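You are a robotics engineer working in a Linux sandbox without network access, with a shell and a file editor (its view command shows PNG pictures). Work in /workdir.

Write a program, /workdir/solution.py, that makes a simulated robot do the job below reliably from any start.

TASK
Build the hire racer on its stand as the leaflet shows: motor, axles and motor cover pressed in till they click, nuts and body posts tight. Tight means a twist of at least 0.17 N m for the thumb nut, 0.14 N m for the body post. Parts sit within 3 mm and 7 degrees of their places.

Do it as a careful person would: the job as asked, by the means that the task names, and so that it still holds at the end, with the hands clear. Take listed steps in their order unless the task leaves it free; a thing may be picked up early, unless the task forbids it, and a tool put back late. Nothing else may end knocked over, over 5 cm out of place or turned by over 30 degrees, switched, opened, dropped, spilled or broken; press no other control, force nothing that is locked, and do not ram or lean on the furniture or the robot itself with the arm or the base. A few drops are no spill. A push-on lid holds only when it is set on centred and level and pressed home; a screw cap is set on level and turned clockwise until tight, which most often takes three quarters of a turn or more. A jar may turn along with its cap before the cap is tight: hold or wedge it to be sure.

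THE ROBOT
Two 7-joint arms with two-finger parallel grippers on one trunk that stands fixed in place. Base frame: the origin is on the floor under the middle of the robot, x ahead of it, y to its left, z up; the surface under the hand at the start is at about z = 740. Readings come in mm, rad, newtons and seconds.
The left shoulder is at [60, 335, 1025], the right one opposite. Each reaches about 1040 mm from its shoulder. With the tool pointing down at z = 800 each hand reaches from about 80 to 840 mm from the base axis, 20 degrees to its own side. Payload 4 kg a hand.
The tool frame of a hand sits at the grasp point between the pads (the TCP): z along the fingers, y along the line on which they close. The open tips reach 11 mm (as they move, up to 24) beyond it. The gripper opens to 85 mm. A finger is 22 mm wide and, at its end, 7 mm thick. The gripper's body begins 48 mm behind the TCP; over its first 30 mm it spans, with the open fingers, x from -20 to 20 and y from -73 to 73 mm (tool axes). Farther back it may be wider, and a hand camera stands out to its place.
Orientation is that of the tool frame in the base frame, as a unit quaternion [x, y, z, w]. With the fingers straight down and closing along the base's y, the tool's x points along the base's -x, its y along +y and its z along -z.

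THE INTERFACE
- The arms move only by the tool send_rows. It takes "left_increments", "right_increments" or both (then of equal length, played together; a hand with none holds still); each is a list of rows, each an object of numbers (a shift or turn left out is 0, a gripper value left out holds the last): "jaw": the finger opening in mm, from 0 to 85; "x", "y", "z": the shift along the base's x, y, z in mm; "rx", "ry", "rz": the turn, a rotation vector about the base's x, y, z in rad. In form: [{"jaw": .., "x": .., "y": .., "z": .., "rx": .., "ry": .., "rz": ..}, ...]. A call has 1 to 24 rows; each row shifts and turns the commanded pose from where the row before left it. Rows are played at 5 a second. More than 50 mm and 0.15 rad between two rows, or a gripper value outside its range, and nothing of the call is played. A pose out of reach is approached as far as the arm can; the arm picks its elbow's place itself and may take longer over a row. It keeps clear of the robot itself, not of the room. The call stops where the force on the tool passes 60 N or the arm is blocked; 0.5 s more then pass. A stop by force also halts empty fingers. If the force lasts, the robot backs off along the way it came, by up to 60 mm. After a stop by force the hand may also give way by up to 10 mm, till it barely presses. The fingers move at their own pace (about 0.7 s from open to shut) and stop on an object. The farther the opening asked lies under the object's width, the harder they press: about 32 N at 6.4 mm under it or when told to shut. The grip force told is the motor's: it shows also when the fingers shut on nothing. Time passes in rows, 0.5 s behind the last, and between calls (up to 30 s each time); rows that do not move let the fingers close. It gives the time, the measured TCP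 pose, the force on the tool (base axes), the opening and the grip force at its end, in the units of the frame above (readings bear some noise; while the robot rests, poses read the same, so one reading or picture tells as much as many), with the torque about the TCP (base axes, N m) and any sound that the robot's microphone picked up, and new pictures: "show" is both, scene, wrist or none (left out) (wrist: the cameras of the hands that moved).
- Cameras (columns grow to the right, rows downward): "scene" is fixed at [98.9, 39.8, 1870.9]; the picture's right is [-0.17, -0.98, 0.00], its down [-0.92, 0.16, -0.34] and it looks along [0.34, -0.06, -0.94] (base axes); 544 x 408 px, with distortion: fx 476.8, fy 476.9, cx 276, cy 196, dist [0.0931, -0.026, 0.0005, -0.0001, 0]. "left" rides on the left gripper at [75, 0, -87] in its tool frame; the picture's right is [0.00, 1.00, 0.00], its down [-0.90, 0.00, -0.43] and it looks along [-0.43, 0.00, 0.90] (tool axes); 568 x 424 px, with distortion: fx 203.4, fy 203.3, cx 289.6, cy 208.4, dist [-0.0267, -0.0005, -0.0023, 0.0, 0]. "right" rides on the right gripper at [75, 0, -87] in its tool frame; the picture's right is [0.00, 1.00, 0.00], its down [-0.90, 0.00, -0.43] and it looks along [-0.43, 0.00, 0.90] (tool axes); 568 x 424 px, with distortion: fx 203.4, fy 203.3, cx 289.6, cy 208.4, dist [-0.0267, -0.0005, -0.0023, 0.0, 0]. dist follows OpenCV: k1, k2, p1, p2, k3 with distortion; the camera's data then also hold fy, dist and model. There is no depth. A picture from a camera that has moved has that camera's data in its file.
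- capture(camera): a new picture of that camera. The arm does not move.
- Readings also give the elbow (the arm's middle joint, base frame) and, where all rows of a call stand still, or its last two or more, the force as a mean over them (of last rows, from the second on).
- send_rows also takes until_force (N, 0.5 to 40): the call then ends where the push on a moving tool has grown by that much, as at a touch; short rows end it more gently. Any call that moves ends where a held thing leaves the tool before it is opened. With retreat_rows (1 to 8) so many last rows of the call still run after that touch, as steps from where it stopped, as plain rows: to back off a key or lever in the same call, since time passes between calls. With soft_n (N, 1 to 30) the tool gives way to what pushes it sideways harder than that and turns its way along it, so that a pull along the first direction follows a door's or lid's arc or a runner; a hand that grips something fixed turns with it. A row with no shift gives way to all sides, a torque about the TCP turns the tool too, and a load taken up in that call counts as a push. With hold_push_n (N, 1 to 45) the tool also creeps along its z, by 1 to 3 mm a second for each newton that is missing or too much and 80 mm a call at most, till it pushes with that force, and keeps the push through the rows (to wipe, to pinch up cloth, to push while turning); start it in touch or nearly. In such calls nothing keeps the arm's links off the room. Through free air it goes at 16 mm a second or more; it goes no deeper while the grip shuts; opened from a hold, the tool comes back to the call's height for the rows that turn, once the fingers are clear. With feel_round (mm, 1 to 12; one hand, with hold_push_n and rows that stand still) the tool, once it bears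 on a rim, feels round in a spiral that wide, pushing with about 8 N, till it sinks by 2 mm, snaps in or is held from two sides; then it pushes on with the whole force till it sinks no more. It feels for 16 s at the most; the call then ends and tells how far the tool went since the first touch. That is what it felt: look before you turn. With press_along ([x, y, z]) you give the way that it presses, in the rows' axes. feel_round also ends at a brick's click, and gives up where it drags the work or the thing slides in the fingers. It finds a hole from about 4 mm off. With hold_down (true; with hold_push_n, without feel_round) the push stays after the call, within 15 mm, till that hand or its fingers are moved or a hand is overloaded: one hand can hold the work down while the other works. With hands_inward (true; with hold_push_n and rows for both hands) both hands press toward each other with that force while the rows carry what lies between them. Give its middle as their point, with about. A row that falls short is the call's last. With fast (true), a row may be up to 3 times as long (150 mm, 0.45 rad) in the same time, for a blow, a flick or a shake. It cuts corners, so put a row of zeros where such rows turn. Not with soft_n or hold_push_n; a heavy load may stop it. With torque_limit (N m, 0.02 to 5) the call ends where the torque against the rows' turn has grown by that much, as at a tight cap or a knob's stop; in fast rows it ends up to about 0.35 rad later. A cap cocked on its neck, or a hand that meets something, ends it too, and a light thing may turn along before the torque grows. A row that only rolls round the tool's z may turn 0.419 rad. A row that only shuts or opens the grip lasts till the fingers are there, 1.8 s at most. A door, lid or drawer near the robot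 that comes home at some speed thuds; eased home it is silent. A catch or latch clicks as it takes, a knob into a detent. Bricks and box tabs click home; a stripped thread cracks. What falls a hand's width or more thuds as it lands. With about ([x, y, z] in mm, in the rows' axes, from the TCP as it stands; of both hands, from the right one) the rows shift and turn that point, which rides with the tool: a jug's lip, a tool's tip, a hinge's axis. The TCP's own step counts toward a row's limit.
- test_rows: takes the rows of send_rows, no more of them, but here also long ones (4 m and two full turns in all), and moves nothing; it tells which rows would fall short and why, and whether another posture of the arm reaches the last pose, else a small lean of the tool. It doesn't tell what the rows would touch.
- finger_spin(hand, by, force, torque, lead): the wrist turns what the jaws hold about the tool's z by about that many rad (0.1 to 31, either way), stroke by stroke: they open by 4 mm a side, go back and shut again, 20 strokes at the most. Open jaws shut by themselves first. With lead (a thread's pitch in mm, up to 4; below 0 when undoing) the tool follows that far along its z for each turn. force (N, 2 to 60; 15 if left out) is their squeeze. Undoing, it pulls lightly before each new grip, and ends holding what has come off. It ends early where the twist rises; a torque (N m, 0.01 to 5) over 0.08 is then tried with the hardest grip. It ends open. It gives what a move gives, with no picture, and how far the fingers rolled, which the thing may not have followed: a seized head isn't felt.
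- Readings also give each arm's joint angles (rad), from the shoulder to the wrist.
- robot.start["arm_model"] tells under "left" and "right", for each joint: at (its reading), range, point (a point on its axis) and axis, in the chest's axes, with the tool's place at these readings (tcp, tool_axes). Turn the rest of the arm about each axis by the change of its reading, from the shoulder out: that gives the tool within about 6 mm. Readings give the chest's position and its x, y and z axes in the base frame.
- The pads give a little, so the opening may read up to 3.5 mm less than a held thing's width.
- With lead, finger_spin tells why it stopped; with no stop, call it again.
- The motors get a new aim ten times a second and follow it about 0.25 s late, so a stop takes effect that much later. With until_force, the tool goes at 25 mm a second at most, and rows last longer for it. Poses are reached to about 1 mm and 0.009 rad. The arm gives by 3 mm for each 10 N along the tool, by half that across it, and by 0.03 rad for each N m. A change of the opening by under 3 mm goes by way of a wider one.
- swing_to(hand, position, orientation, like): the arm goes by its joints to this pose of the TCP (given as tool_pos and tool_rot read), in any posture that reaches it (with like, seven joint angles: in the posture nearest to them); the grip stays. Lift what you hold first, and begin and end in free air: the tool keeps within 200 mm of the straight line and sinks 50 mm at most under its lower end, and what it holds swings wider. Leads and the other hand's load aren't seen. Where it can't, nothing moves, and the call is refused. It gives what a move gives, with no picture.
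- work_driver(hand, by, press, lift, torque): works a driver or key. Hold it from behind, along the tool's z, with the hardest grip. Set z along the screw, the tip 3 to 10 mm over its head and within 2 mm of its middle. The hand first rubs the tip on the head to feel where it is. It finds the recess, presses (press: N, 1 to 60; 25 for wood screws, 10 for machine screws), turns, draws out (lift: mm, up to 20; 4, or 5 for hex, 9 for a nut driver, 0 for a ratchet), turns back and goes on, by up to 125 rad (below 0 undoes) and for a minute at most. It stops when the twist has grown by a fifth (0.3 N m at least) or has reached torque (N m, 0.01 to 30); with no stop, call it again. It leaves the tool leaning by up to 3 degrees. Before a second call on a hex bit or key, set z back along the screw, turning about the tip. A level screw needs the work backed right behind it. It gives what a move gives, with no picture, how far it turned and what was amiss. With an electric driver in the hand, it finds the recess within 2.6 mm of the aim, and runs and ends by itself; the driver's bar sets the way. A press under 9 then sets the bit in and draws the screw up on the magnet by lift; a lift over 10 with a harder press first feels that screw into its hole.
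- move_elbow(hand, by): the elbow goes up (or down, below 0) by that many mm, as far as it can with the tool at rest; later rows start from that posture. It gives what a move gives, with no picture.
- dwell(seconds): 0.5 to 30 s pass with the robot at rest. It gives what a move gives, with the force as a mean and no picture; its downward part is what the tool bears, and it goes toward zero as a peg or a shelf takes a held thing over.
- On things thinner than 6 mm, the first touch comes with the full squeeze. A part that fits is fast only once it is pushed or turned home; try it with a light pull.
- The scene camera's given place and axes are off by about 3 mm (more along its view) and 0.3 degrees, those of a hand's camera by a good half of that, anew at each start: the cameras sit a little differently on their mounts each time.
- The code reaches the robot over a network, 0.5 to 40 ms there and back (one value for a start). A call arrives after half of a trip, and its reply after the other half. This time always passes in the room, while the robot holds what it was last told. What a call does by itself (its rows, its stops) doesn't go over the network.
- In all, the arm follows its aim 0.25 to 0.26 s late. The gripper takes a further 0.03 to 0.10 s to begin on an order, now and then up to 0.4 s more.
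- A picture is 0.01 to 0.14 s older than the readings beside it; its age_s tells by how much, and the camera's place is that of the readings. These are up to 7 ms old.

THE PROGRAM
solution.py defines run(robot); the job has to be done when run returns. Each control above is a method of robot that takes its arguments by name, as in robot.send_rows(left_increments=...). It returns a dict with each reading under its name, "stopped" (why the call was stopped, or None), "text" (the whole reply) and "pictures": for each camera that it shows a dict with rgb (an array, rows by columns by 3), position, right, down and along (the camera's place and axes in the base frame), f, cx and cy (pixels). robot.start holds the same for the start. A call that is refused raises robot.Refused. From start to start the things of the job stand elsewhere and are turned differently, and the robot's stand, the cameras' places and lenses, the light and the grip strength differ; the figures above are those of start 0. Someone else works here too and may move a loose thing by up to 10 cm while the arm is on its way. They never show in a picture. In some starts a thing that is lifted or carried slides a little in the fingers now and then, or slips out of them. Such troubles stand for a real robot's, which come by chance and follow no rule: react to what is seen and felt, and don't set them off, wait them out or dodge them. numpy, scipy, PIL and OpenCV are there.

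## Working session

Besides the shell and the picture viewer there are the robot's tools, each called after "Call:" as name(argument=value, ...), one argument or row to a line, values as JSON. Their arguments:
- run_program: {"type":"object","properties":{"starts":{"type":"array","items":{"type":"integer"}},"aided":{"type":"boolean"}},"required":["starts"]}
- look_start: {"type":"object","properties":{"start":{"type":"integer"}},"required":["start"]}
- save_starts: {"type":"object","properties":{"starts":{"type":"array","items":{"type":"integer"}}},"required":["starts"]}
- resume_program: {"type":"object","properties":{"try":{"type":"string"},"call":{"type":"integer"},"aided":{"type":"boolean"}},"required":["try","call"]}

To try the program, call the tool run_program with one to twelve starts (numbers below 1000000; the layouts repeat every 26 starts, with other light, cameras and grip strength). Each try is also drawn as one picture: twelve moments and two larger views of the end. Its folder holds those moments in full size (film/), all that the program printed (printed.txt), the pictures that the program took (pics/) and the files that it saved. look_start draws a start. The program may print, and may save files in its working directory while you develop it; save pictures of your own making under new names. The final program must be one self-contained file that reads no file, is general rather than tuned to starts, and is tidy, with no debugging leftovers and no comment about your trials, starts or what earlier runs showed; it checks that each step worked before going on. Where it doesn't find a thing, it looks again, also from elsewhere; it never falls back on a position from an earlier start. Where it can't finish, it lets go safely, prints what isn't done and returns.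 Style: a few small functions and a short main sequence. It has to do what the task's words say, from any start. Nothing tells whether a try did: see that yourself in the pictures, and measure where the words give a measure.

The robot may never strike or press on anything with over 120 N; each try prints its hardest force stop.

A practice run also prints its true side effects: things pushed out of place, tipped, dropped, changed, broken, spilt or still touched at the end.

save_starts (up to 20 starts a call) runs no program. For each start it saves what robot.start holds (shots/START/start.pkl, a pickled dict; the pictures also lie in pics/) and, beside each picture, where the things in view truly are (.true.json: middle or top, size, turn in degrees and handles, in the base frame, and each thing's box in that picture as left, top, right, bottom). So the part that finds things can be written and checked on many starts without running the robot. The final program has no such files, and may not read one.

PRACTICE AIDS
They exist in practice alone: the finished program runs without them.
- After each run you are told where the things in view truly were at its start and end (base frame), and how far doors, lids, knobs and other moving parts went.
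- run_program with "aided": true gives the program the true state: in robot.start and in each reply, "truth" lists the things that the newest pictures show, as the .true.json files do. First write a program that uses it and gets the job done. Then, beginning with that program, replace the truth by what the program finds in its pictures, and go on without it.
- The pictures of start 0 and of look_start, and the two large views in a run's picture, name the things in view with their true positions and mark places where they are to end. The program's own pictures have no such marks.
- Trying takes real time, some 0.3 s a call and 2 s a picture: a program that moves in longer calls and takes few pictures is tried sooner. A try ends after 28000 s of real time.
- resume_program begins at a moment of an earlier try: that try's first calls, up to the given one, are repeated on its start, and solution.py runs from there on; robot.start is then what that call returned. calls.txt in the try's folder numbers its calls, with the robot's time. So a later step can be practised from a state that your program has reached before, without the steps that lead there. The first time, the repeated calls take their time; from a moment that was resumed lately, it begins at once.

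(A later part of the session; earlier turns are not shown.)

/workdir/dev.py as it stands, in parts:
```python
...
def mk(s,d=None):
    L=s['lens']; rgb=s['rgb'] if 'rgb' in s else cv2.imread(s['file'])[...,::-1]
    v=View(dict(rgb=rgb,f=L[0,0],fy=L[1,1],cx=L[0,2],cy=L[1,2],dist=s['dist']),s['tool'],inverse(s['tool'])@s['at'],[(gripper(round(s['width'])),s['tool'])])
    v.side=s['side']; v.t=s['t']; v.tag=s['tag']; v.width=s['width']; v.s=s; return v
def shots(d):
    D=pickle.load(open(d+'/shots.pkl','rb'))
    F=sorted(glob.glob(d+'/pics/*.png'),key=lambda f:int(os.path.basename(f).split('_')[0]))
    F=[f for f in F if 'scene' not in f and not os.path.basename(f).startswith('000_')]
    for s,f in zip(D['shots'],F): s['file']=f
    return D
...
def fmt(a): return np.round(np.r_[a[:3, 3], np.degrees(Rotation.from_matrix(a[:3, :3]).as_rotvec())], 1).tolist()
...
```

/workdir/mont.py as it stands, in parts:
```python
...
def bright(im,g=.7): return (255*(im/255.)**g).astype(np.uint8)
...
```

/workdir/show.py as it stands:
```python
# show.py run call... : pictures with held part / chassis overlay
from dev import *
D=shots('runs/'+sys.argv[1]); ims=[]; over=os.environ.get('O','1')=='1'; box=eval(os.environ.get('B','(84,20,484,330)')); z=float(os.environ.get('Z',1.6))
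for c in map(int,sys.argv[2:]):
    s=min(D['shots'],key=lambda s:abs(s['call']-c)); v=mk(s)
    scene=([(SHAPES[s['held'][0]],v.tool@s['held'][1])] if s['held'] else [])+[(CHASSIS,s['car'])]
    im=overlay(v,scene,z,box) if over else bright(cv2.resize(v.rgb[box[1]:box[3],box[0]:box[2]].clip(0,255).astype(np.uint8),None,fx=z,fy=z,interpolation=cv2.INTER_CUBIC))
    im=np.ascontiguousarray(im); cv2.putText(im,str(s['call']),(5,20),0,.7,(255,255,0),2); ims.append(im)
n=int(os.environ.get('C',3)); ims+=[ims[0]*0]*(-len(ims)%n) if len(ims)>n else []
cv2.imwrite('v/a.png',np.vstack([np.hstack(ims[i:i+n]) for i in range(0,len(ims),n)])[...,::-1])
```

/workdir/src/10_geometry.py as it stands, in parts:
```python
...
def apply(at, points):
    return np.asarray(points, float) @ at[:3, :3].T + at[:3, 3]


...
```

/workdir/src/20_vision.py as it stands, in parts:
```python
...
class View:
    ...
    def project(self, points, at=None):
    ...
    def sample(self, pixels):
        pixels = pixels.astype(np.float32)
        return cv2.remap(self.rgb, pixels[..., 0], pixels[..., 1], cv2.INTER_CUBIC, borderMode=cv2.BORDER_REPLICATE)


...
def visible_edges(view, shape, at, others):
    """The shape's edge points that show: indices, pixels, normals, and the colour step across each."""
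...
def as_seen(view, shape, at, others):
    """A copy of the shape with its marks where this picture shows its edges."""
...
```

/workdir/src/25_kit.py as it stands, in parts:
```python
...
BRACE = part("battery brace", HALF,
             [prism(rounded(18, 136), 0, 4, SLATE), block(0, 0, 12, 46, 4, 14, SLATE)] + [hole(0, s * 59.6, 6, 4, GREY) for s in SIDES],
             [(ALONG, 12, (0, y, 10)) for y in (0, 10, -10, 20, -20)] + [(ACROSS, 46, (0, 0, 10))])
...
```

```bash
cd /workdir; Z=1.05 C=3 python3 show.py 020_start73 99 131 140 167 175 235
```

```text
(no output)
```

View /workdir/v/a.png

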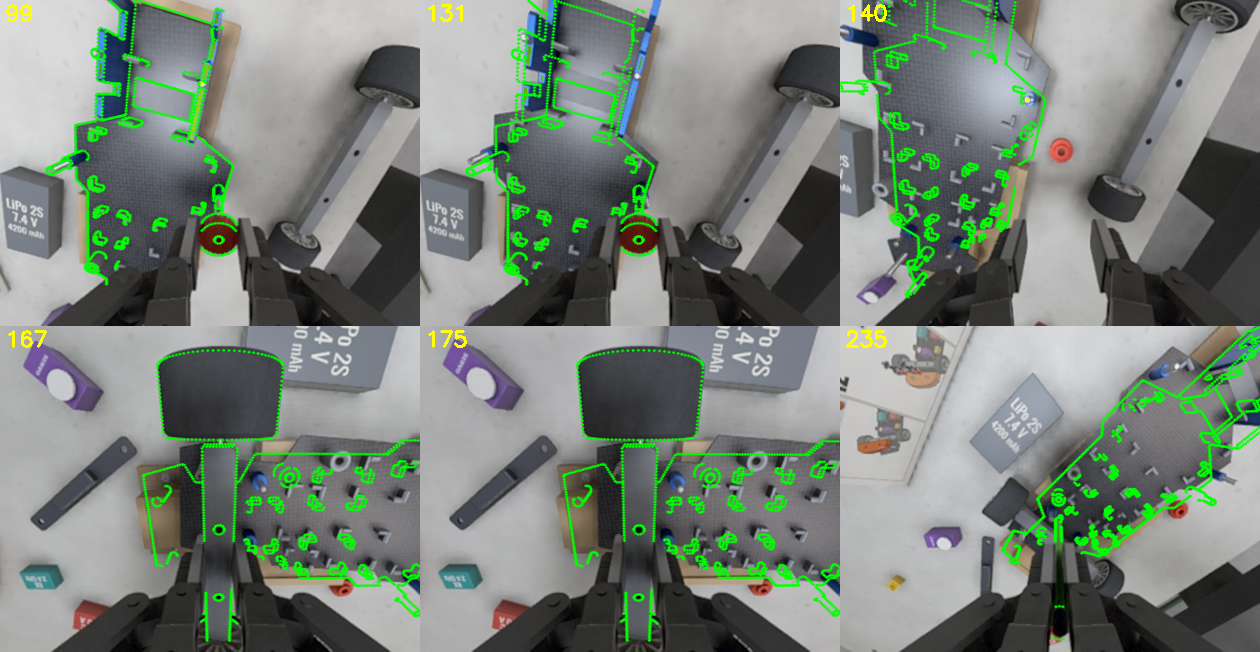

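```bash
cd /workdir; ls runs/020_start64/film | tail -4; cat > t.py <<'E'
from dev import *
D=shots('runs/020_start64'); s=D['shots'][-1]; v=mk(s); print(s['call'],fmt(s['tool']))
car=s['car']
g=np.stack(np.meshgrid(np.arange(-200,200,.5),np.arange(90,-90,-.5)),-1).reshape(-1,2)
px=v.project(apply(car,np.c_[g,np.full(len(g),30)])).reshape(360,800,2)
im=bright(v.sample(px).clip(0,255).astype(np.uint8)); im=np.ascontiguousarray(im)
for x in range(-200,200,20): cv2.line(im,(2*(x+200),0),(2*(x+200),8),(255,0,0))
for y in range(-80,90,10): cv2.line(im,(0,180-2*y),(10+10*(y==0),180-2*y),(255,0,0))
a=cv2.imread(sorted(glob.glob('runs/020_start64/film/*'))[-1])
print(a.shape)
b=cv2.resize(v.rgb.clip(0,255).astype(np.uint8),(482,360))
cv2.imwrite('v/a.png',np.hstack([im,b])[...,::-1])
E
python3 t.py
```

```text
08_285s.png
09_376s.png
10_446s.png
11_533s.png
318 [597.6, -284.5, 802.8, -156.8, -65.4, -28.5]
(400, 640, 3)
```

View /workdir/v/a.png

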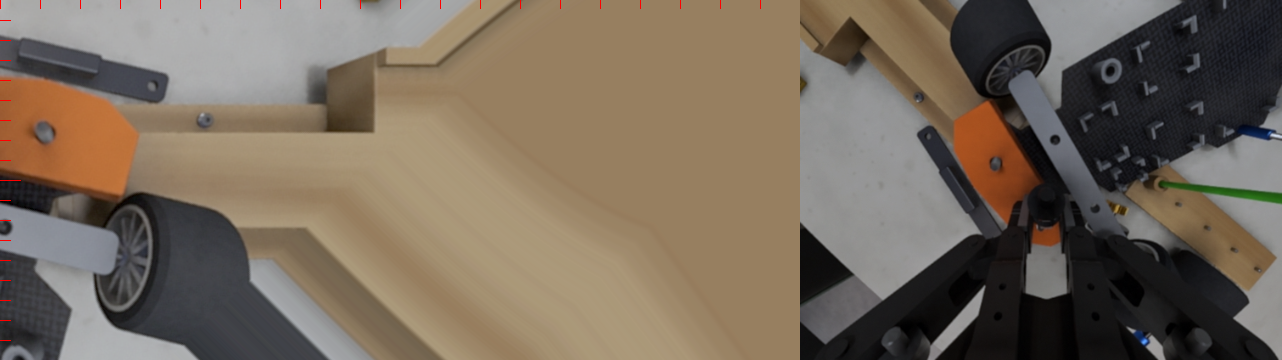

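```bash
cd /workdir; cat > t.py <<'E'
from dev import *
import glob
for run in ('020_start74','020_start91','018_start65','018_start66','018_start76','016_start2'):
    D=shots('runs/'+run); S=D['shots']
    k=[i for i,s in enumerate(S) if s['held'] and s['held'][0]=='battery brace']
    print(run,[(S[i]['call']) for i in k], k and S[k[0]-1]['call'])
E
python3 t.py; grep -h -A60 "STEP 8" runs/018_start{65,66,76}/log.txt | grep -E "follow_slide|fit.*seen|height_over|marks" | cut -c1-150 | head -50
```

```text
020_start74 [112, 120, 128, 135, 143] 107
020_start91 [106, 113, 120, 128, 136, 145] 101
018_start65 [509, 516] 503
018_start66 [463] 458
018_start76 [658] 653
016_start2 [625] 620
  pick_up (0.1s): width 12.0 marks 159
  fit (0.0s): seen share 0.53 moved [0.1 -0.0 -0.0 0.0 -0.0 0.0]
  fit (0.0s): seen share 0.70 moved [0.1 0.1 -2.8 0.7 -0.0 0.2]
  fit (0.0s): seen share 0.62 moved [0.2 0.7 -5.2 1.5 -0.0 0.1]
  fit (0.0s): seen share 0.73 moved [0.2 -0.2 -0.2 -0.1 -0.0 0.0]
  fit (0.0s): seen share 0.63 moved [0.1 3.7 -4.0 6.6 -0.0 0.1]
  fit (0.0s): seen share 0.76 moved [0.1 -0.7 2.1 -2.7 -0.0 0.1]
  fit (0.0s): seen share 0.70 moved [0.1 0.3 0.9 0.8 -0.0 0.2]
  fit (0.0s): seen share 0.62 moved [0.2 0.5 -1.7 1.6 -0.0 0.1]
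  fit (0.0s): seen share 0.73 moved [0.2 0.2 3.4 -0.3 -0.0 0.0]
  fit (0.0s): seen share 0.61 moved [0.1 3.2 -1.2 6.4 -0.0 0.1]
  fit (0.0s): seen share 0.66 moved [0.1 -1.2 4.8 -2.0 -0.0 0.0]
  fit (0.0s): seen share 0.63 moved [0.2 -0.4 1.8 -3.8 -0.0 0.1]
  fit (0.0s): seen share 0.63 moved [0.2 0.3 1.9 1.6 -0.0 0.1]
  fit (0.0s): seen share 0.68 moved [0.2 -1.6 3.9 -3.0 -0.0 0.1]
  fit (0.0s): seen share 0.61 moved [0.2 0.4 -1.2 3.3 -0.0 0.1]
  fit (0.0s): seen share 0.62 moved [0.2 -1.1 6.6 -5.0 -0.0 0.0]
  follow_slide (0.2s): moved [0.2 0.8 -0.5 5.4 -0.0 0.0] err=[-0.8 -0.2 1.1] yaw 0.3 truetilt 0
  height_over (0.0s): 6.0
  height_over (0.0s): 6.0
  fit (0.0s): seen share 0.57 moved [-0.0 0.0 0.0 -0.0 0.0 0.0]
  fit (0.0s): seen share 0.64 moved [-0.1 0.5 0.9 1.2 0.0 0.1]
  fit (0.0s): seen share 0.71 moved [-0.1 0.7 -2.2 0.8 0.0 0.2]
  fit (0.0s): seen share 0.65 moved [-0.0 -0.2 1.7 -3.0 0.0 -0.0]
  pick_up (0.1s): width 11.9 marks 156
  fit (0.0s): seen share 0.63 moved [0.0 -0.0 -0.0 -0.0 -0.0 -0.0]
  fit (0.0s): seen share 0.71 moved [0.0 -0.4 -0.9 0.5 0.0 0.0]
  fit (0.0s): seen share 0.63 moved [0.0 0.4 -2.6 3.3 -0.0 0.0]
  fit (0.0s): seen share 0.63 moved [0.0 -0.9 1.2 -2.0 -0.0 -0.0]
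  fit (0.0s): seen share 0.53 moved [0.0 4.8 -4.2 4.0 -0.0 -0.0]
  fit (0.0s): seen share 0.58 moved [0.0 -0.7 2.4 -5.6 0.0 -0.0]
  fit (0.0s): seen share 0.71 moved [0.0 -0.3 3.0 0.5 0.0 0.0]
  fit (0.0s): seen share 0.62 moved [0.0 -0.4 -0.4 0.4 0.0 0.0]
  fit (0.0s): seen share 0.71 moved [0.0 -0.9 3.0 -5.2 0.0 0.0]
  fit (0.0s): seen share 0.54 moved [0.0 0.2 -2.3 3.5 -0.0 0.0]
  fit (0.0s): seen share 0.62 moved [0.0 -0.7 5.3 -3.6 -0.0 -0.0]
  fit (0.0s): seen share 0.61 moved [0.0 -0.6 5.2 -2.2 -0.0 0.0]
  fit (0.0s): seen share 0.60 moved [0.0 -0.7 3.5 0.4 0.0 0.0]
  fit (0.0s): seen share 0.65 moved [-0.0 -0.4 6.0 -4.4 0.0 0.0]
  fit (0.0s): seen share 0.58 moved [-0.0 -1.6 -1.6 -0.9 -0.0 0.0]
  fit (0.0s): seen share 0.62 moved [-0.0 -2.7 9.0 -5.9 -0.0 -0.0]
  follow_slide (0.2s): moved [0.0 0.0 0.0 0.0 0.0 0.0] err=[-0.3 -0.5 1.3] yaw 0.3 truetilt 0
  height_over (0.0s): 1.2
  pick_up (0.1s): width 11.9 marks 148
  fit (0.0s): seen share 0.77 moved [-0.0 -0.0 0.0 0.0 -0.0 -0.0]
  follow_slide (0.0s): moved [0.0 0.0 0.0 0.0 0.0 0.0] err=[-0.4 -0.2 -0.6] yaw -0.3 truetilt 0
  height_over (0.0s): -0.1
```

```bash
cd /workdir; cat > t.py <<'E'
from dev import *
ims=[]
for run,calls in (('020_start74',(107,112)),('018_start65',(503,509))):
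    D=shots('runs/'+run)
    s0,s1=[next(s for s in D['shots'] if s['call']==c) for c in calls]
    held=s1['held'][1]
    for s in (s0,s1):
        v=mk(s)
        sh=BRACE.shape
        if s is s0: seen=as_seen(v,sh,v.tool@held,[])
        box=(214,40,364,300)
        im=bright(cv2.resize(v.rgb[box[1]:box[3],box[0]:box[2]].clip(0,255).astype(np.uint8),None,fx=2.1,fy=2.1,interpolation=cv2.INTER_CUBIC)); im=np.ascontiguousarray(im)
        if s is s1:
            i,px,n,st=visible_edges(v,seen,v.tool@held,[])
            for q in (px[::2]-box[:2]+.5)*2.1-.5: cv2.circle(im,tuple(np.round(q*16).astype(int).tolist()),10,(0,255,0),-1,cv2.LINE_AA,4)
        ims.append(im)
cv2.imwrite('v/a.png',np.hstack(ims)[...,::-1])
E
python3 t.py
```

```text
(no output)
```

View /workdir/v/a.png

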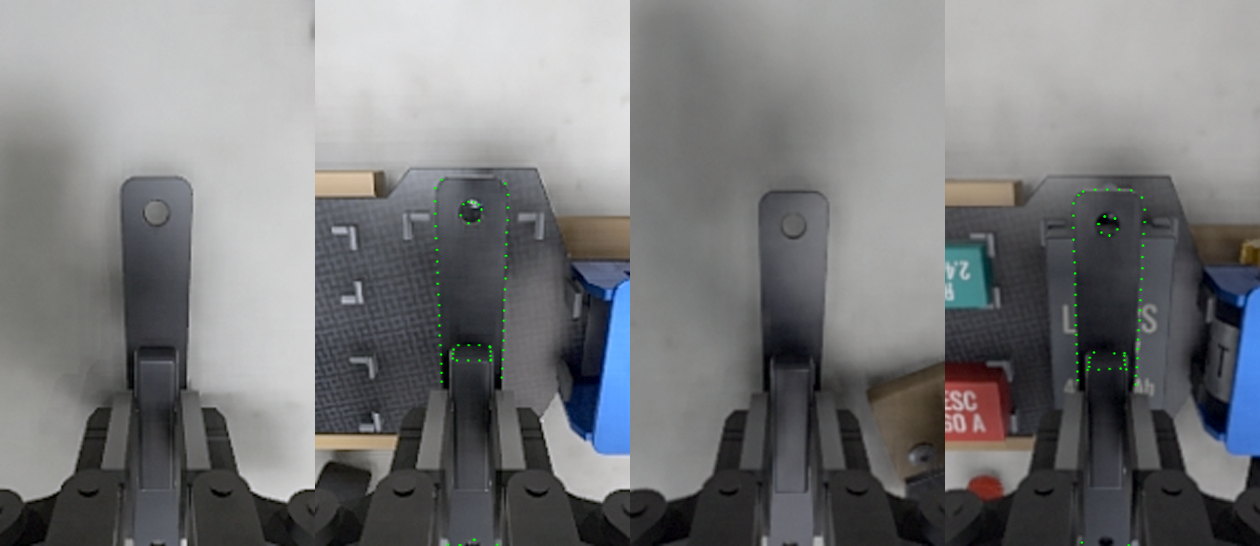

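```bash
cd /workdir; grep -rh "mean force" --include=*.txt runs/00[4-9]* runs/01[0-4]* 2>/dev/null | head -3 | cut -c1-200; grep -rn "mean force\|mean_force" *.py src/*.py | grep -v solution.py | cut -c1-160 | head; head -c 600 runs/020_start64/calls.txt; python3 --version
```

```text
open t=47.4 l p=[330.7, 199.0, 787.1] F=[-1.0, 0.2, 0.5] M=[-0.02, -0.01, 0.0] w=85.2 g=0.0 q7=1.306 left_mean force: [0.02, -0.16, -0.29] | right_mean force: [-0.06, -0.19, 0.01]
dwell t=51.3 l p=[330.9, 198.3, 751.0] F=[-0.2, 1.5, 0.9] M=[0.0, -0.02, 0.0] w=85.2 g=0.1 q7=1.307 left_mean force: [-0.44, 0.33, 0.83] | right_mean force: [-0.02, 0.0, -0.15]
open t=54.0 l p=[329.2, 199.8, 788.9] F=[1.2, 0.1, 0.1] M=[0.03, -0.01, -0.01] w=47.4 g=0.1 q7=1.292 left_mean force: [-0.04, 0.12, 0.17] | right_mean force: [0.31, -0.1, 0.01]
src/dbg.py:11:SKIP = ("_tool_pos", "_tool_rot", "_contact_force", "_moment", "_gripper_", "_joint angles", "_elbow", "chest ", "t: ", "joints allow", "_mean for
1 2.9 s swing_to
2 6.1 s swing_to
3 6.8 s send_rows
4 7.7 s send_rows
5 7.8 s capture
6 10.5 s send_rows
7 12.1 s send_rows
8 12.1 s capture
9 14.1 s send_rows
10 15.0 s send_rows
11 15.0 s capture
12 17.1 s send_rows
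13 18.0 s send_rows
14 18.0 s capture
15 23.2 s send_rows
16 23.9 s send_rows
17 24.8 s send_rows
18 24.8 s capture
19 26.8 s send_rows
20 27.7 s send_rows
21 27.7 s capture
22 30.2 s send_rows
23 31.1 s send_rows
24 31.2 s capture
25 33.0 s send_rows
26 34.7 s send_rows
27 34.7 s capture
28 40.0 s send_rows
29 51.5 s send_rows
30 56.8 s send_rows
31 57.5 s send_rows
32 58.4 s sePython 3.13.15
```

```bash
cd /workdir && ls && cat build.sh && wc -l src/* && cat src/70_build.py src/90_main.py
```

```text
ba.py
build.sh
chassis.pkl
dev.py
ed.py
exp.py
exp0.py
exp1.py
exp2.py
exp3.py
explib.py
fitc.py
fitp.py
inhand.py
ins.sh
lg.sh
lib0.py
log.txt
mont.py
noise.py
pics
pl.py
reg.py
runs
shots
show.py
solution.py
src
start0
steps.py
t.py
t2.py
t3.py
t4.py
t5.py
t6.py
t7.py
t8.py
t9.py
tr.sh
truth.py
v
#!/bin/bash
# build.sh exp.py : experiment;  build.sh dev : main with logging;  build.sh : final
cd /workdir
if [ -z "$1" ]; then cat src/[0-9]*.py > solution.py
elif [ "$1" = dev ]; then cat src/[0-9]*.py src/dbg.py src/dbg_run.py > solution.py
else cat src/[0-9]*.py src/dbg.py $1 > solution.py; fi
python3 -c "import ast;ast.parse(open('solution.py').read())" && python3 solution.py; date
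  191 src/10_geometry.py
  172 src/20_vision.py
  137 src/25_kit.py
  199 src/30_search.py
  146 src/40_hand.py
  184 src/50_bench.py
  307 src/60_grasp.py
  177 src/70_build.py
   78 src/90_main.py
   82 src/dbg.py
   59 src/dbg_run.py
 1732 total


# ---------------------------------------------------------------- building

PROBES = ((0, 0), (1, 0), (-1, 0), (0, 0), (2, 0), (-2, 0), (0, 1.2), (0, -1.2), (3, 0), (-3, 0))
STROKE = 2 * WRIST_RANGE


def follow_car(bench, view, others):
    """The chassis has a little play on its stand: take up where it is now."""
    car, share = fit([view], CHASSIS, bench.car, (1, 1, 0, 0, 0, 0.01), others, (2.5, 1.5))
    if share > 0.3:
        bench.car = car


def height_over(bench, hand, seat):
    return (inverse(bench.car @ seat) @ hand.at @ hand.hold.at)[2, 3]


def offer(bench, hand, seat, mouth):
    """Lower the held part till it touches, and feel round if it bears on a rim; yields once it is lower than the mouth.

    It is offered time after time, with a slightly different aim.
    """
    hold, part = hand.hold, hand.hold.thing.part
    entry = next((height for height in range(50, 0, -1)
                  if clearance([(part.shape, bench.car @ shifted(seat, UP * height))], bench.racer(), 3) < 3), 0)
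    hover = entry + 18 + AERIAL_SLIDE * (part is AERIAL)

    def aim(height, probe=(0, 0)):
        return bench.car @ shifted(seat, UP * height) @ inverse(hold.at) @ pose((*probe, 0))

    for probe in PROBES:
        bench.travel(hand, aim(hover))
        view = hand.look()
        follow_slide(hold, view, bench.scene())
        follow_car(bench, view, [(part.shape, view.tool @ hold.at)] + [body for body in bench.scene() if body[0] is not CHASSIS])
        if room_to_leave(bench, aim(0), hold.width, None) < -2:
            break
        for height in (entry + 5, entry + 1):
            hand.go(aim(height, probe), 10)
        hand.go(aim(-3, probe), 1.5, until_force=3)
        if height_over(bench, hand, seat) > mouth and part not in (MOTOR, REAR_AXLE):
            hand.push(8, 3, feel_round=3)
        if height_over(bench, hand, seat) <= mouth:
            yield
        hand.go(shifted(hand.at, UP * (hover - height_over(bench, hand, seat))), 5)
    raise Trouble(f"the {part.name} won't go in")


def pushed_home(hand, part):
    """Push the held part down; one that has a catch must be heard to click."""
    for force in (20, 35) if part.catch else (6,):
        hand.push(force)
        if not part.catch or any("snap" in sound or "click" in sound for sound in hand.sounds):
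            return True
    return False


def is_seated(bench, hand, part, tool, seat, slack):
    """Look at a part that was let go at its seat, and again from other sides if it doesn't seem to sit right."""
    others = [body for body in bench.scene() if body[0] is not part.shape]
    for count in (1, 3):
        at, share = fit(close_views(bench, hand, tool, count), part.shape, bench.car @ seat, slack, others,
                        (8, 4, 2, 1.5) if part is AERIAL else (4, 2, 1.5))
        shift, turn = gap(seat, inverse(bench.car) @ at)
        if share > 0.25 and max(np.hypot(*shift[:2]), shift[2], 25 * np.linalg.norm(turn)) < 3:
            return True
    return False


def record(bench, thing, seat):
    bench.things.remove(thing)
    bench.built.append((thing.part.shape, seat))


def press_in(bench, part, place):
    """Set a part into its place and press it home."""
    hand, seat = fetch(bench, part, place)
    thing, hand.sounds = hand.hold.thing, []
    for _ in offer(bench, hand, seat, part.catch or 4.5):
        if pushed_home(hand, part):
            break
    tool = hand.at
    thing.at = bench.car @ seat
    let_go(bench, hand)
    thing.sure = True
    if not part.catch and not is_seated(bench, hand, part, tool, seat, (1.5, 1.5, 1.5, 0.04, 0.04, 0.03)):
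        thing.sure = False
        raise Trouble(f"the {part.name} doesn't sit right")
    record(bench, thing, seat)


def wound_back(bench, hand, part, place):
    """The hand round a nut or post at its place, with the wrist ready for a whole stroke."""
    _, width, point = part.pinches[0]
    return hand.upright(apply(bench.car, place) + UP * (point[2] + 1 + pad(width)[2, 3]), -hand.sign * WRIST_RANGE)


def run_down(bench, hand, part, place, strokes):
    """Turn with a light grip, stroke by stroke, till it is snug."""
    width, start = part.pinches[0][1], wound_back(bench, hand, part, place)
    for _ in range(strokes):
        hand.jaw(width + 9)
        hand.turn(-WRIST_RANGE - hand.sign * (hand.roll + wrap(hand.wrist(hand.at) - hand.roll)))
        hand.settle(start, 1.2)
        hand.jaw(width - 2)
        if hand.turn(STROKE, sink=0.7, torque_limit=0.08):
            break


def start_thread(bench, part, place, strokes):
    """Set a nut or post on its stud, turn it under a light push till the thread takes, and run it some way down."""
    hand, seat = fetch(bench, part, place)
    thing = hand.hold.thing
    seat = pose(place, UP * (yaw_of(wound_back(bench, hand, part, place) @ hand.hold.at) - yaw_of(bench.car)))
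    for _ in offer(bench, hand, seat, 6.5):
        hand.turn(2, 0.14, hold_push_n=4)
        hand.turn(STROKE - 2, 0.3, hold_push_n=4, torque_limit=0.1)
        if height_over(bench, hand, seat) < 6.5:
            break
    hand.hold = None
    run_down(bench, hand, part, place, strokes)
    let_go(bench, hand)
    record(bench, thing, pose(place))


def tighten(bench, part, place, torque):
    """Run a nut or post home and turn it till the twist has risen to the torque."""
    hand = min(bench.hands, key=lambda hand: hand.strain(wound_back(bench, hand, part, place)) + (hand is not bench.hand))
    start = wound_back(bench, hand, part, place)
    reach_in(bench, hand, start, part.pinches[0][1] + 12)
    run_down(bench, hand, part, place, 3)
    for _ in range(4):
        hand.settle(pose(start[:3, 3], hand.upright(start[:3, 3], hand.wrist(hand.at))[:3, :3]), 1)
        reply = hand.read(hand.robot.finger_spin(hand=hand.side, by=4, force=15, torque=torque, lead=0.8))
        if "rose to the torque" in reply["text"]:
            break
    else:
        raise Trouble(f"the {part.name} won't tighten")
    tool = hand.at
    let_go(bench, hand)
    if not is_seated(bench, hand, part, tool, pose(place), (0.3, 0.3, 4, 0, 0, 0)):
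        raise Trouble(f"the {part.name} isn't down")


def place_to_leave(bench, hand):
    """A free place for what the hand holds: a good one if it can reach one, else with the thing turned as it is."""
    hold, thing = hand.hold, hand.hold.thing
    now = flattened(thing.part, hand.at @ hold.at)
    as_held = ([shifted(now, (spot - now)[:3, 3] * (1, 1, 0))] for spot in bench.free_places(thing.part, [now]))
    for poses in itertools.chain(itertools.islice(good_places(bench, thing), 12), as_held):
        cost, index = min((end_cost(bench, hand, thing, hold.at, hold.width, at), index) for index, at in enumerate(poses))
        if np.isfinite(cost) and clearance([(thing.part.shape, poses[index])], bench.scene(thing), 30) >= 30:
            return poses[index]
    raise Trouble(f"there is no place for the {thing.part.name}")


def empty_hand(bench):
    """What the working hand still holds goes back on the table. Returns the thing if it has fallen."""
    hand = bench.hand
    hold = hand.hold
    if hold and hand.width > 1.5:
        hold.width = hand.width
        hand.go(hand.within_reach(shifted(hand.at, 30 * UP)), 5)
        return put_down(bench, hand, place_to_leave(bench, hand))
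    if hold:
        hold.thing.at = hand.at @ hold.at
    let_go(bench, hand)
    return hold and hold.thing


def recover(bench):
    """Get ready for a fresh start after a trouble."""
    fallen = empty_hand(bench)
    if fallen:
        seek(bench, fallen)


# ---------------------------------------------------------------- the job

NEAR_NUT, FAR_NUT, NEAR_POST, FAR_POST = (-50, 59.5, 62), (-50, -59.5, 62), (148, 30, 53), (148, -30, 53)
NUT_TORQUE, POST_TORQUE = 0.22, 0.19

# The leaflet's steps. One nut alone would tip the brace, so both are run most of the way down before either is tightened.
STEPS = [
    (press_in, BATTERY, (-50, 0, DECK)),
    (press_in, MOTOR, (-110, 0.8, 52)),
    (press_in, REAR_AXLE, (-147, 0.3, 54)),
    (press_in, COVER, (-127, 0, 71.5)),
    (press_in, RECEIVER, (16, -31, DECK)),
    (press_in, CONTROLLER, (16, 29, DECK)),
    (press_in, TRANSPONDER, (62, 43, DECK)),
    (press_in, SERVO, (72, 0, DECK)),
    (press_in, BRACE, (-50, 0, 58)),
    (start_thread, NUT, NEAR_NUT, 3),
    (start_thread, NUT, FAR_NUT, 3),
    (tighten, NUT, FAR_NUT, NUT_TORQUE),
    (tighten, NUT, NEAR_NUT, NUT_TORQUE),
    (tighten, NUT, FAR_NUT, NUT_TORQUE),
    (press_in, FRONT_AXLE, (108, 0, 52)),
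    (press_in, BUMPER, (148, 0, DECK)),
    (start_thread, POST, NEAR_POST, 2),
    (tighten, POST, NEAR_POST, POST_TORQUE),
    (start_thread, POST, FAR_POST, 2),
    (tighten, POST, FAR_POST, POST_TORQUE),
    (press_in, AERIAL, (60, -43, DECK)),
]


def get_ready(bench):
    """Look over the table, from other sides again if need be, and set up both cameras."""
    for hand in bench.hands:
        hand.swing(hand.upright((400, 420 * hand.sign, 1040), 2.7))
    for wrist in (2.7, 0.0, -2.7):
        try:
            left, right = (survey(hand, wrist) for hand in bench.hands)
            find_fixtures(bench, left + right)
            return take_stock(bench, calibrate(bench, bench.hands[1], right) + calibrate(bench, bench.hands[0], left))
        except Trouble as trouble:
            print(f"{trouble}; looking again")
            if bench.car is not None:
                bench.travel(bench.hand, bench.hand.home)
    raise Trouble("the work wasn't found")


def persist(bench, action, part, place, *more):
    """Do one step, starting it afresh after each trouble."""
    for attempt in range(8):
        try:
            if attempt:
                recover(bench)
            return action(bench, part, place, *more)
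        except Trouble as trouble:
            print(f"{trouble}; trying again")
    raise Trouble(f"the {part.name} can't be fitted")


def run(robot):
    bench, todo = Bench(robot), list(STEPS)
    try:
        get_ready(bench)
        while todo:
            persist(bench, *todo[0])
            todo.pop(0)
        print("the racer is built")
    except (Trouble, robot.Refused) as trouble:
        print(f"{trouble}; not done: {', '.join(dict.fromkeys(step[1].name for step in todo))}")
    try:
        if todo and bench.car is not None:
            empty_hand(bench)
        if bench.car is not None:
            bench.travel(bench.hand, bench.hand.home)
    except (Trouble, robot.Refused) as trouble:
        print(f"the hand couldn't be cleared: {trouble}")
```

```bash
cd /workdir && cat src/40_hand.py src/50_bench.py
```

```text
# ---------------------------------------------------------------- the hands

DOWN = pose(turn=np.diag([-1.0, 1.0, -1.0]))
UPPER_ARM, FOREARM, ARM, WRIST_LENGTH, WRIST_RANGE = 420.0, 314.0, 728.0, 309.5, 2.8
STILL = {"z": 0.0}


class Trouble(Exception):
    """A step didn't go as planned."""


class Hand:
    """One arm with its gripper and camera. hold is what it holds, sounds what was heard while it moved.

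    Each move lands a little off its aim, by chance; mean is the pose with that averaged out over count short moves.
    """

    def __init__(self, robot, side):
        self.robot, self.side, self.mount = robot, side, MOUNT
        self.sign = 1 if side == "left" else -1
        self.shoulder = np.array([60.0, 335.0 * self.sign, 1025.0])
        self.home = self.upright((370, 480 * self.sign, 1000))
        self.hold, self.sounds = None, []
        self.read(robot.start)
        self.mean, self.count = self.at, 0

    def read(self, reply):
        self.at = pose(reply[self.side + "_tool_pos"], Rotation.from_quat(reply[self.side + "_tool_rot"]).as_matrix())
        self.width = reply[self.side + "_gripper_width"]
        self.roll = reply[self.side + "_joint angles"][6]
        self.sounds += [line for line in reply.get("text", "").splitlines() if line.startswith("heard")]
        if self.hold and self.width < self.hold.width - 3:
            raise Trouble(f"the {self.hold.thing.part.name} slipped from the fingers")
        return reply

    def send(self, rows, **options):
        """Play rows; tells why they were stopped, if they were."""
        was, stopped = self.at, None
        for first in range(0, len(rows), 24):
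            stopped = stopped or self.read(
                self.robot.send_rows(**{self.side + "_increments": rows[first:first + 24]}, **options))["stopped"]
        if options or apart(was, self.at) > 1.5:
            self.mean, self.count = self.at, 0
        return stopped

    def jaw(self, width):
        self.send([{"jaw": float(width)}])

    def bearing(self, at):
        x, y = at[:2, 3] - self.shoulder[:2]
        return np.arctan2(y, x)

    def wrist(self, at):
        """The last joint's angle at this pose, were the elbow straight up."""
        return wrap(np.pi - self.sign * (yaw_of(at @ DOWN) - self.bearing(at)))

    def twisted(self):
        """Whether the forearm has turned over, as it may when the hand leans."""
        return self.at[2, 2] < -0.95 and abs(wrap(self.wrist(self.at) - self.roll)) > 1.6

    def span(self, at):
        """The way from the shoulder to the wrist."""
        return at[:3, 3] - WRIST_LENGTH * at[:3, 2] - self.shoulder

    def stretch(self, at):
        return np.linalg.norm(self.span(at))

    def strain(self, at, spare=12.0):
        """How awkward a pose is for the arm; infinite where it can't be reached."""
        span, stretch, wrist = self.span(at), self.stretch(at), abs(self.wrist(at))
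        if not 230 < stretch < ARM - spare or wrist > WRIST_RANGE + 0.05:
            return np.inf
        slope = np.arccos((FOREARM ** 2 + stretch ** 2 - UPPER_ARM ** 2) / (2 * FOREARM * stretch)) - np.arcsin(span[2] / stretch)
        bend = np.arctan2(-at[2, 2], at[:3, 2] @ unit(span * (1, 1, 0))) - slope
        return max(0, stretch - 650) / 25 + 3 * max(0, wrist - 2.2) + 15 * max(0, 0.3 - bend)

    def within_reach(self, at):
        """The pose, drawn in level towards the shoulder as far as it takes."""
        span = self.span(at)
        excess = np.hypot(*span[:2]) - np.sqrt(max(0, ARM ** 2 - span[2] ** 2))
        return shifted(at, -max(0, excess) * unit(span * (1, 1, 0)))

    def upright(self, position, wrist=0.0):
        """The pose with the fingers down and the wrist at this angle."""
        return level(*position, self.bearing(pose(position)) + self.sign * (np.pi - wrist)) @ DOWN

    def path(self, start, target, step=45.0):
        """Poses along the straight line, turning the way round that the wrist allows."""
        shift = target[:3, 3] - start[:3, 3]
        spin = wrap(yaw_of(target @ inverse(start)))
        if abs(spin) > 0.1:
            now = self.roll + wrap(self.wrist(start) - self.roll)
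            wanted = self.bearing(target) - self.bearing(start) - self.sign * (self.wrist(target) - now)
            spin = wanted + wrap(spin - wanted)
        lean = gap(start, spun(target, -spin))[1]
        count = int(np.ceil(max(np.linalg.norm(shift) / step, np.hypot(spin, np.linalg.norm(lean)) / 0.135, 0.5)))
        return [spun(pose(start[:3, 3] + shift * share, pose(turn=lean * share)[:3, :3] @ start[:3, :3]), spin * share)
                for share in np.linspace(0, 1, count + 1)]

    def go(self, target, step=45.0, jaw=None, **options):
        poses, count = self.path(self.mean, target, step), self.count
        rows = [dict(zip(("x", "y", "z", "rx", "ry", "rz"), map(float, np.concatenate(gap(a, b))))) for a, b in zip(poses, poses[1:])]
        if jaw is not None:
            rows[0]["jaw"] = float(jaw)
        stopped = self.send(rows, **options)
        self.count = min(3, count + 1) if apart(poses[0], target) < 55 and apart(self.at, target) < 2.5 and not stopped else 1
        self.mean = towards(target, self.at, 1 / self.count)
        return stopped

    def settle(self, target, within=0.6):
        for _ in range(3):
            if apart(self.mean, target) > within:
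                self.go(target)

    def swing(self, target):
        """Go by the joints, to the posture with the elbow up."""
        like = [self.sign * self.bearing(target), 0.4, 0, 1.4, 0, 1.4, self.wrist(target)]
        self.read(self.robot.swing_to(hand=self.side, position=target[:3, 3].tolist(), like=list(map(float, like)),
                                      orientation=Rotation.from_matrix(target[:3, :3]).as_quat().tolist()))
        self.mean, self.count = self.at, 0

    def untwist(self):
        """Go straight up and in, and swing home from there."""
        for x in (self.at[0, 3], min(400, self.at[0, 3])):
            self.go(self.within_reach(pose((x, self.at[1, 3], 1040), self.at[:3, :3])))
        self.swing(self.home)

    def push(self, force, rows=6, **options):
        return self.send([STILL] * rows, hold_push_n=force, press_along=[0, 0, -1], **options)

    def turn(self, angle, step=0.41, sink=0.0, **options):
        """Roll clockwise as seen from above."""
        count = int(np.ceil(abs(angle) / step + 1e-6))
        return self.send([{"rz": float(-angle / count), "z": float(-sink / count)}] * count, **options)

    def fingers(self, width=None):
        return [(gripper(round(self.width if width is None else width)), np.eye(4))]

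    def look(self):
        self.send([STILL] * 2)
        picture = self.robot.capture(camera=self.side)["pictures"][self.side]
        turn = Rotation.from_matrix(np.array([picture[k] for k in ("right", "down", "along")]).T).as_matrix()
        tool = pose(self.at[:3, 3], turn @ MOUNT[:3, :3].T)
        return View(picture, tool, self.mount, moved(tool, self.fingers()))


# ---------------------------------------------------------------- the bench: what is where, and ways between

class Thing:
    """A loose part, its place on the car, and where it was last seen. sure is false once it has to be sought again."""

    def __init__(self, part):
        self.part, self.at, self.sure = part, None, False
        self.place = next(step[2] for step in STEPS if step[1] is part)


class Bench:
    """Both hands and all that is known of the table. built lists (shape, pose in car axes)."""

    def __init__(self, robot):
        self.hands = [Hand(robot, side) for side in ("left", "right")]
        self.hand = self.hands[0]
        self.things = [Thing(part) for part in KIT]
        self.car = self.table = self.leaflet = None
        self.fixed, self.strangers, self.built = [], [], []

    def racer(self):
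        return [(CHASSIS, self.car)] + moved(self.car, self.built)

    def scene(self, but=None):
        loose = [(thing.part.shape, thing.at) for thing in self.things if thing.sure and thing is not but]
        return [(LEAFLET, self.leaflet)] + self.fixed + self.strangers + self.racer() + loose

    def room(self, bodies, but=None, most=15.0):
        """The gap between these (shape, pose) and all else, the table too."""
        return clearance(bodies, self.scene(but), min(most, lowest(bodies) - TABLE + 2))

    def use(self, hand):
        """One hand works at a time; the other waits at its side."""
        if hand is not self.hand:
            self.travel(self.hand, self.hand.home)
            self.hand = hand

    def travel(self, hand, target, jaw=None):
        """Go up, across and down, by the lowest way that keeps clear of everything."""
        self.use(hand)
        if apart(hand.at, target) < 6 and jaw is None:
            return hand.settle(target)
        if not self.gets_there(hand, target, jaw) or hand.twisted():
            hand.untwist()
            if not self.gets_there(hand, target, jaw):
                raise Trouble(f"the {hand.side} hand can't reach that far")

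    def gets_there(self, hand, target, jaw):
        load = hand.fingers(max(hand.width, jaw or 0))
        if hand.hold:
            part = hand.hold.thing.part
            load += [(part.shape, hand.hold.at)] + [(part.shape, hand.hold.at @ pose(-AERIAL_SLIDE * UP))] * (part is AERIAL)
        for index, stop in enumerate(self.route(hand, target, load)):
            if index == 1 or apart(hand.at, stop) > 3:
                stopped = hand.go(stop, jaw=jaw if index == 1 else None)
                if stopped:
                    raise Trouble(f"the {hand.side} hand didn't get through: {stopped}")
                if apart(hand.at, stop) > 20:
                    return False
        return True

    def route(self, hand, target, load):
        scene = self.scene() + [body for other in self.hands if other is not hand for body in moved(other.at, other.fingers())]
        far = np.linalg.norm((target - hand.at)[:2, 3]) > 100
        best, best_gap = None, 3.0
        for height, behind in itertools.product((75, 100, 135, 180, 290) if far else (25, 50, 75, 100, 135, 180), (np.inf, 0, -120)):
            ends = [hand.within_reach(shifted(at, UP * max(0, TABLE + height - lowest(moved(at, load))))) for at in (hand.at, target)]
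            inner = [shifted(at, EX * min(0, self.leaflet[0, 3] + behind - at[0, 3])) for at in ends]
            stops = [ends[0], *inner, ends[1]]
            gap_ = 14.0
            for at in (at for a, b in zip(stops, stops[1:]) for at in hand.path(a, b, 20)):
                gap_ = clearance(moved(at, load), scene, gap_)
                if gap_ <= best_gap:
                    break
            if gap_ > best_gap:
                best, best_gap = [stops[0]] + [b for a, b in zip(stops, stops[1:]) if apart(a, b) > 0.1] + [target], gap_
            if best_gap >= 14:
                break
        if best is None:
            raise Trouble(f"the {hand.side} hand finds no free way")
        return best

    def view_from(self, hand, at):
        """A picture from this pose, or from as much higher as it takes to keep clear."""
        while self.room(moved(hand.within_reach(at), hand.fingers())) < 15:
            at = shifted(at, UP * 15)
        self.travel(hand, hand.within_reach(at))
        return hand.look()

    def free_places(self, part, near):
        """Places on the table with room round them, the nearest first."""
        spots = np.mgrid[200:800:25, -500:501:25].reshape(2, -1).T
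        inside = (spots @ self.table.normals[:-2, :2].T - self.table.offsets[:-2]).max(1) < -35 - part.shape.radius / 2
        spots = spots[inside & (spots[:, 0] < self.leaflet[0, 3] - 100)]
        for spot in sorted(spots, key=lambda spot: sum(np.linalg.norm(spot - at[:2, 3]) ** 2 for at in near)):
            yield shifted(ways_to_lie(part)[0], (*spot, 0))


def survey(hand, wrist):
    """Picture the hand's half of the table from above."""
    views = []
    for x, y in ((400, 420), (400, 150), (650, 150), (650, 420)):
        hand.go(hand.upright((x, y * hand.sign, 1040), wrist))
        views.append(hand.look())
    hand.go(hand.home)
    return views


def find_fixtures(bench, views):
    """Find the leaflet, the stand with the chassis, the table, and the rack with the aerial in it."""
    chart = Chart(views, (120, -780), (1150, 780))
    bench.leaflet = find_leaflet(chart)
    chart.explain([(LEAFLET, bench.leaflet)])
    car = chart.locate(JIG, ways_to_lie(JIG)[:1])
    if car is None:
        raise Trouble("the stand wasn't found")
    bench.table = chart.table_round(car[:3, 3])
    chart.blank_outside(bench.table)
    chart.explain([(JIG.shape, car)])
    rack = chart.locate(RACK, ways_to_lie(RACK)[:1])
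    if rack is None:
        raise Trouble("the rack wasn't found")
    rack = max((rack, spun(rack, HALF)),
               key=lambda at: refine(chart.best_views(AERIAL.shape, at @ SOCKET), AERIAL, at @ SOCKET, [(RACK.shape, at)])[1])
    bench.car, bench.fixed, bench.strangers = car, [(STAND, car), (RACK.shape, rack)], [(AERIAL.shape, rack @ SOCKET)]


def take_stock(bench, views):
    """Find all loose parts, and whatever else stands on the table."""
    chart = Chart(views, bench.table.low[:2], bench.table.high[:2])
    chart.blank_outside(bench.table)
    chart.known += bench.fixed
    chart.explain([(LEAFLET, bench.leaflet)] + bench.racer())
    for thing in bench.things:
        at = chart.locate(thing.part, ways_to_lie(thing.part), [bench.fixed[1][1] @ SOCKET] * (thing.part is AERIAL))
        thing.sure = at is not None
        if thing.sure:
            thing.at = at
            chart.explain([(thing.part.shape, at)])
    chart.explain(bench.fixed)
    bench.strangers = chart.strangers()


def calibrate(bench, hand, earlier):
    """Find how the camera sits on the hand, and the chassis with it, from four sides; correct its earlier views."""
    along = np.sign((hand.shoulder - bench.car[:3, 3]) @ bench.car[:3, 0])
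    views = [bench.view_from(hand, hand.upright(apply(bench.car, (along * x, 0, 125)), wrist) @ pose((-35, 0, 0)))
             for x, wrist in ((110, 2.3), (20, 0.8), (100, -0.8), (20, -2.3))]
    for reaches in ((5, 3, 2, 1.5), (1.5, 1.5)):
        car, share = fit(views, CHASSIS, bench.car, (5, 5, 0, 0, 0, 0.05), bench.fixed, reaches,
                         mount_slack=(2, 2, 2, 0.005, 0.005, 0.005))
        if share < 0.3:
            raise Trouble("the chassis doesn't show as expected")
        bench.car, hand.mount = car, inverse(views[0].tool) @ views[0].at
    for view in earlier:
        view.at = view.tool @ hand.mount
    return earlier + views


def seek(bench, thing):
    """Look for a part round where it was, and then over the whole table."""
    thing.sure = False
    if thing.at is not None:
        hand = min(bench.hands, key=lambda hand: hand.stretch(hand.upright(thing.at[:3, 3])) - 100 * (hand is bench.hand))
        bench.travel(hand, hand.at, jaw=85)
        views = [bench.view_from(hand, hand.upright((*thing.at[:2, 3], TABLE + 170), wrist)) for wrist in (-2, 0, 2)]
        rests = ways_to_lie(thing.part)
        for hidden in (bench.racer(), []):
            chart = Chart(views, thing.at[:2, 3] - 260, thing.at[:2, 3] + 260)
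            chart.blank_outside(bench.table)
            chart.known += bench.fixed + ([] if hidden else bench.racer())
            chart.explain([(LEAFLET, bench.leaflet)] + hidden + [(t.part.shape, t.at) for t in bench.things if t.sure])
            at = chart.locate(thing.part, rests if hidden else [shifted(rest, UP * z) for z in (DECK + 4, 60) for rest in rests])
            if at is not None:
                thing.at, thing.sure = at, True
                return
    for wrist in (0.0, 2.7):
        if not thing.sure:
            bench.travel(bench.hand, bench.hand.home, jaw=85)
            take_stock(bench, [view for hand in bench.hands for view in survey(hand, wrist)])
    if not thing.sure:
        raise Trouble(f"the {thing.part.name} wasn't found")
```

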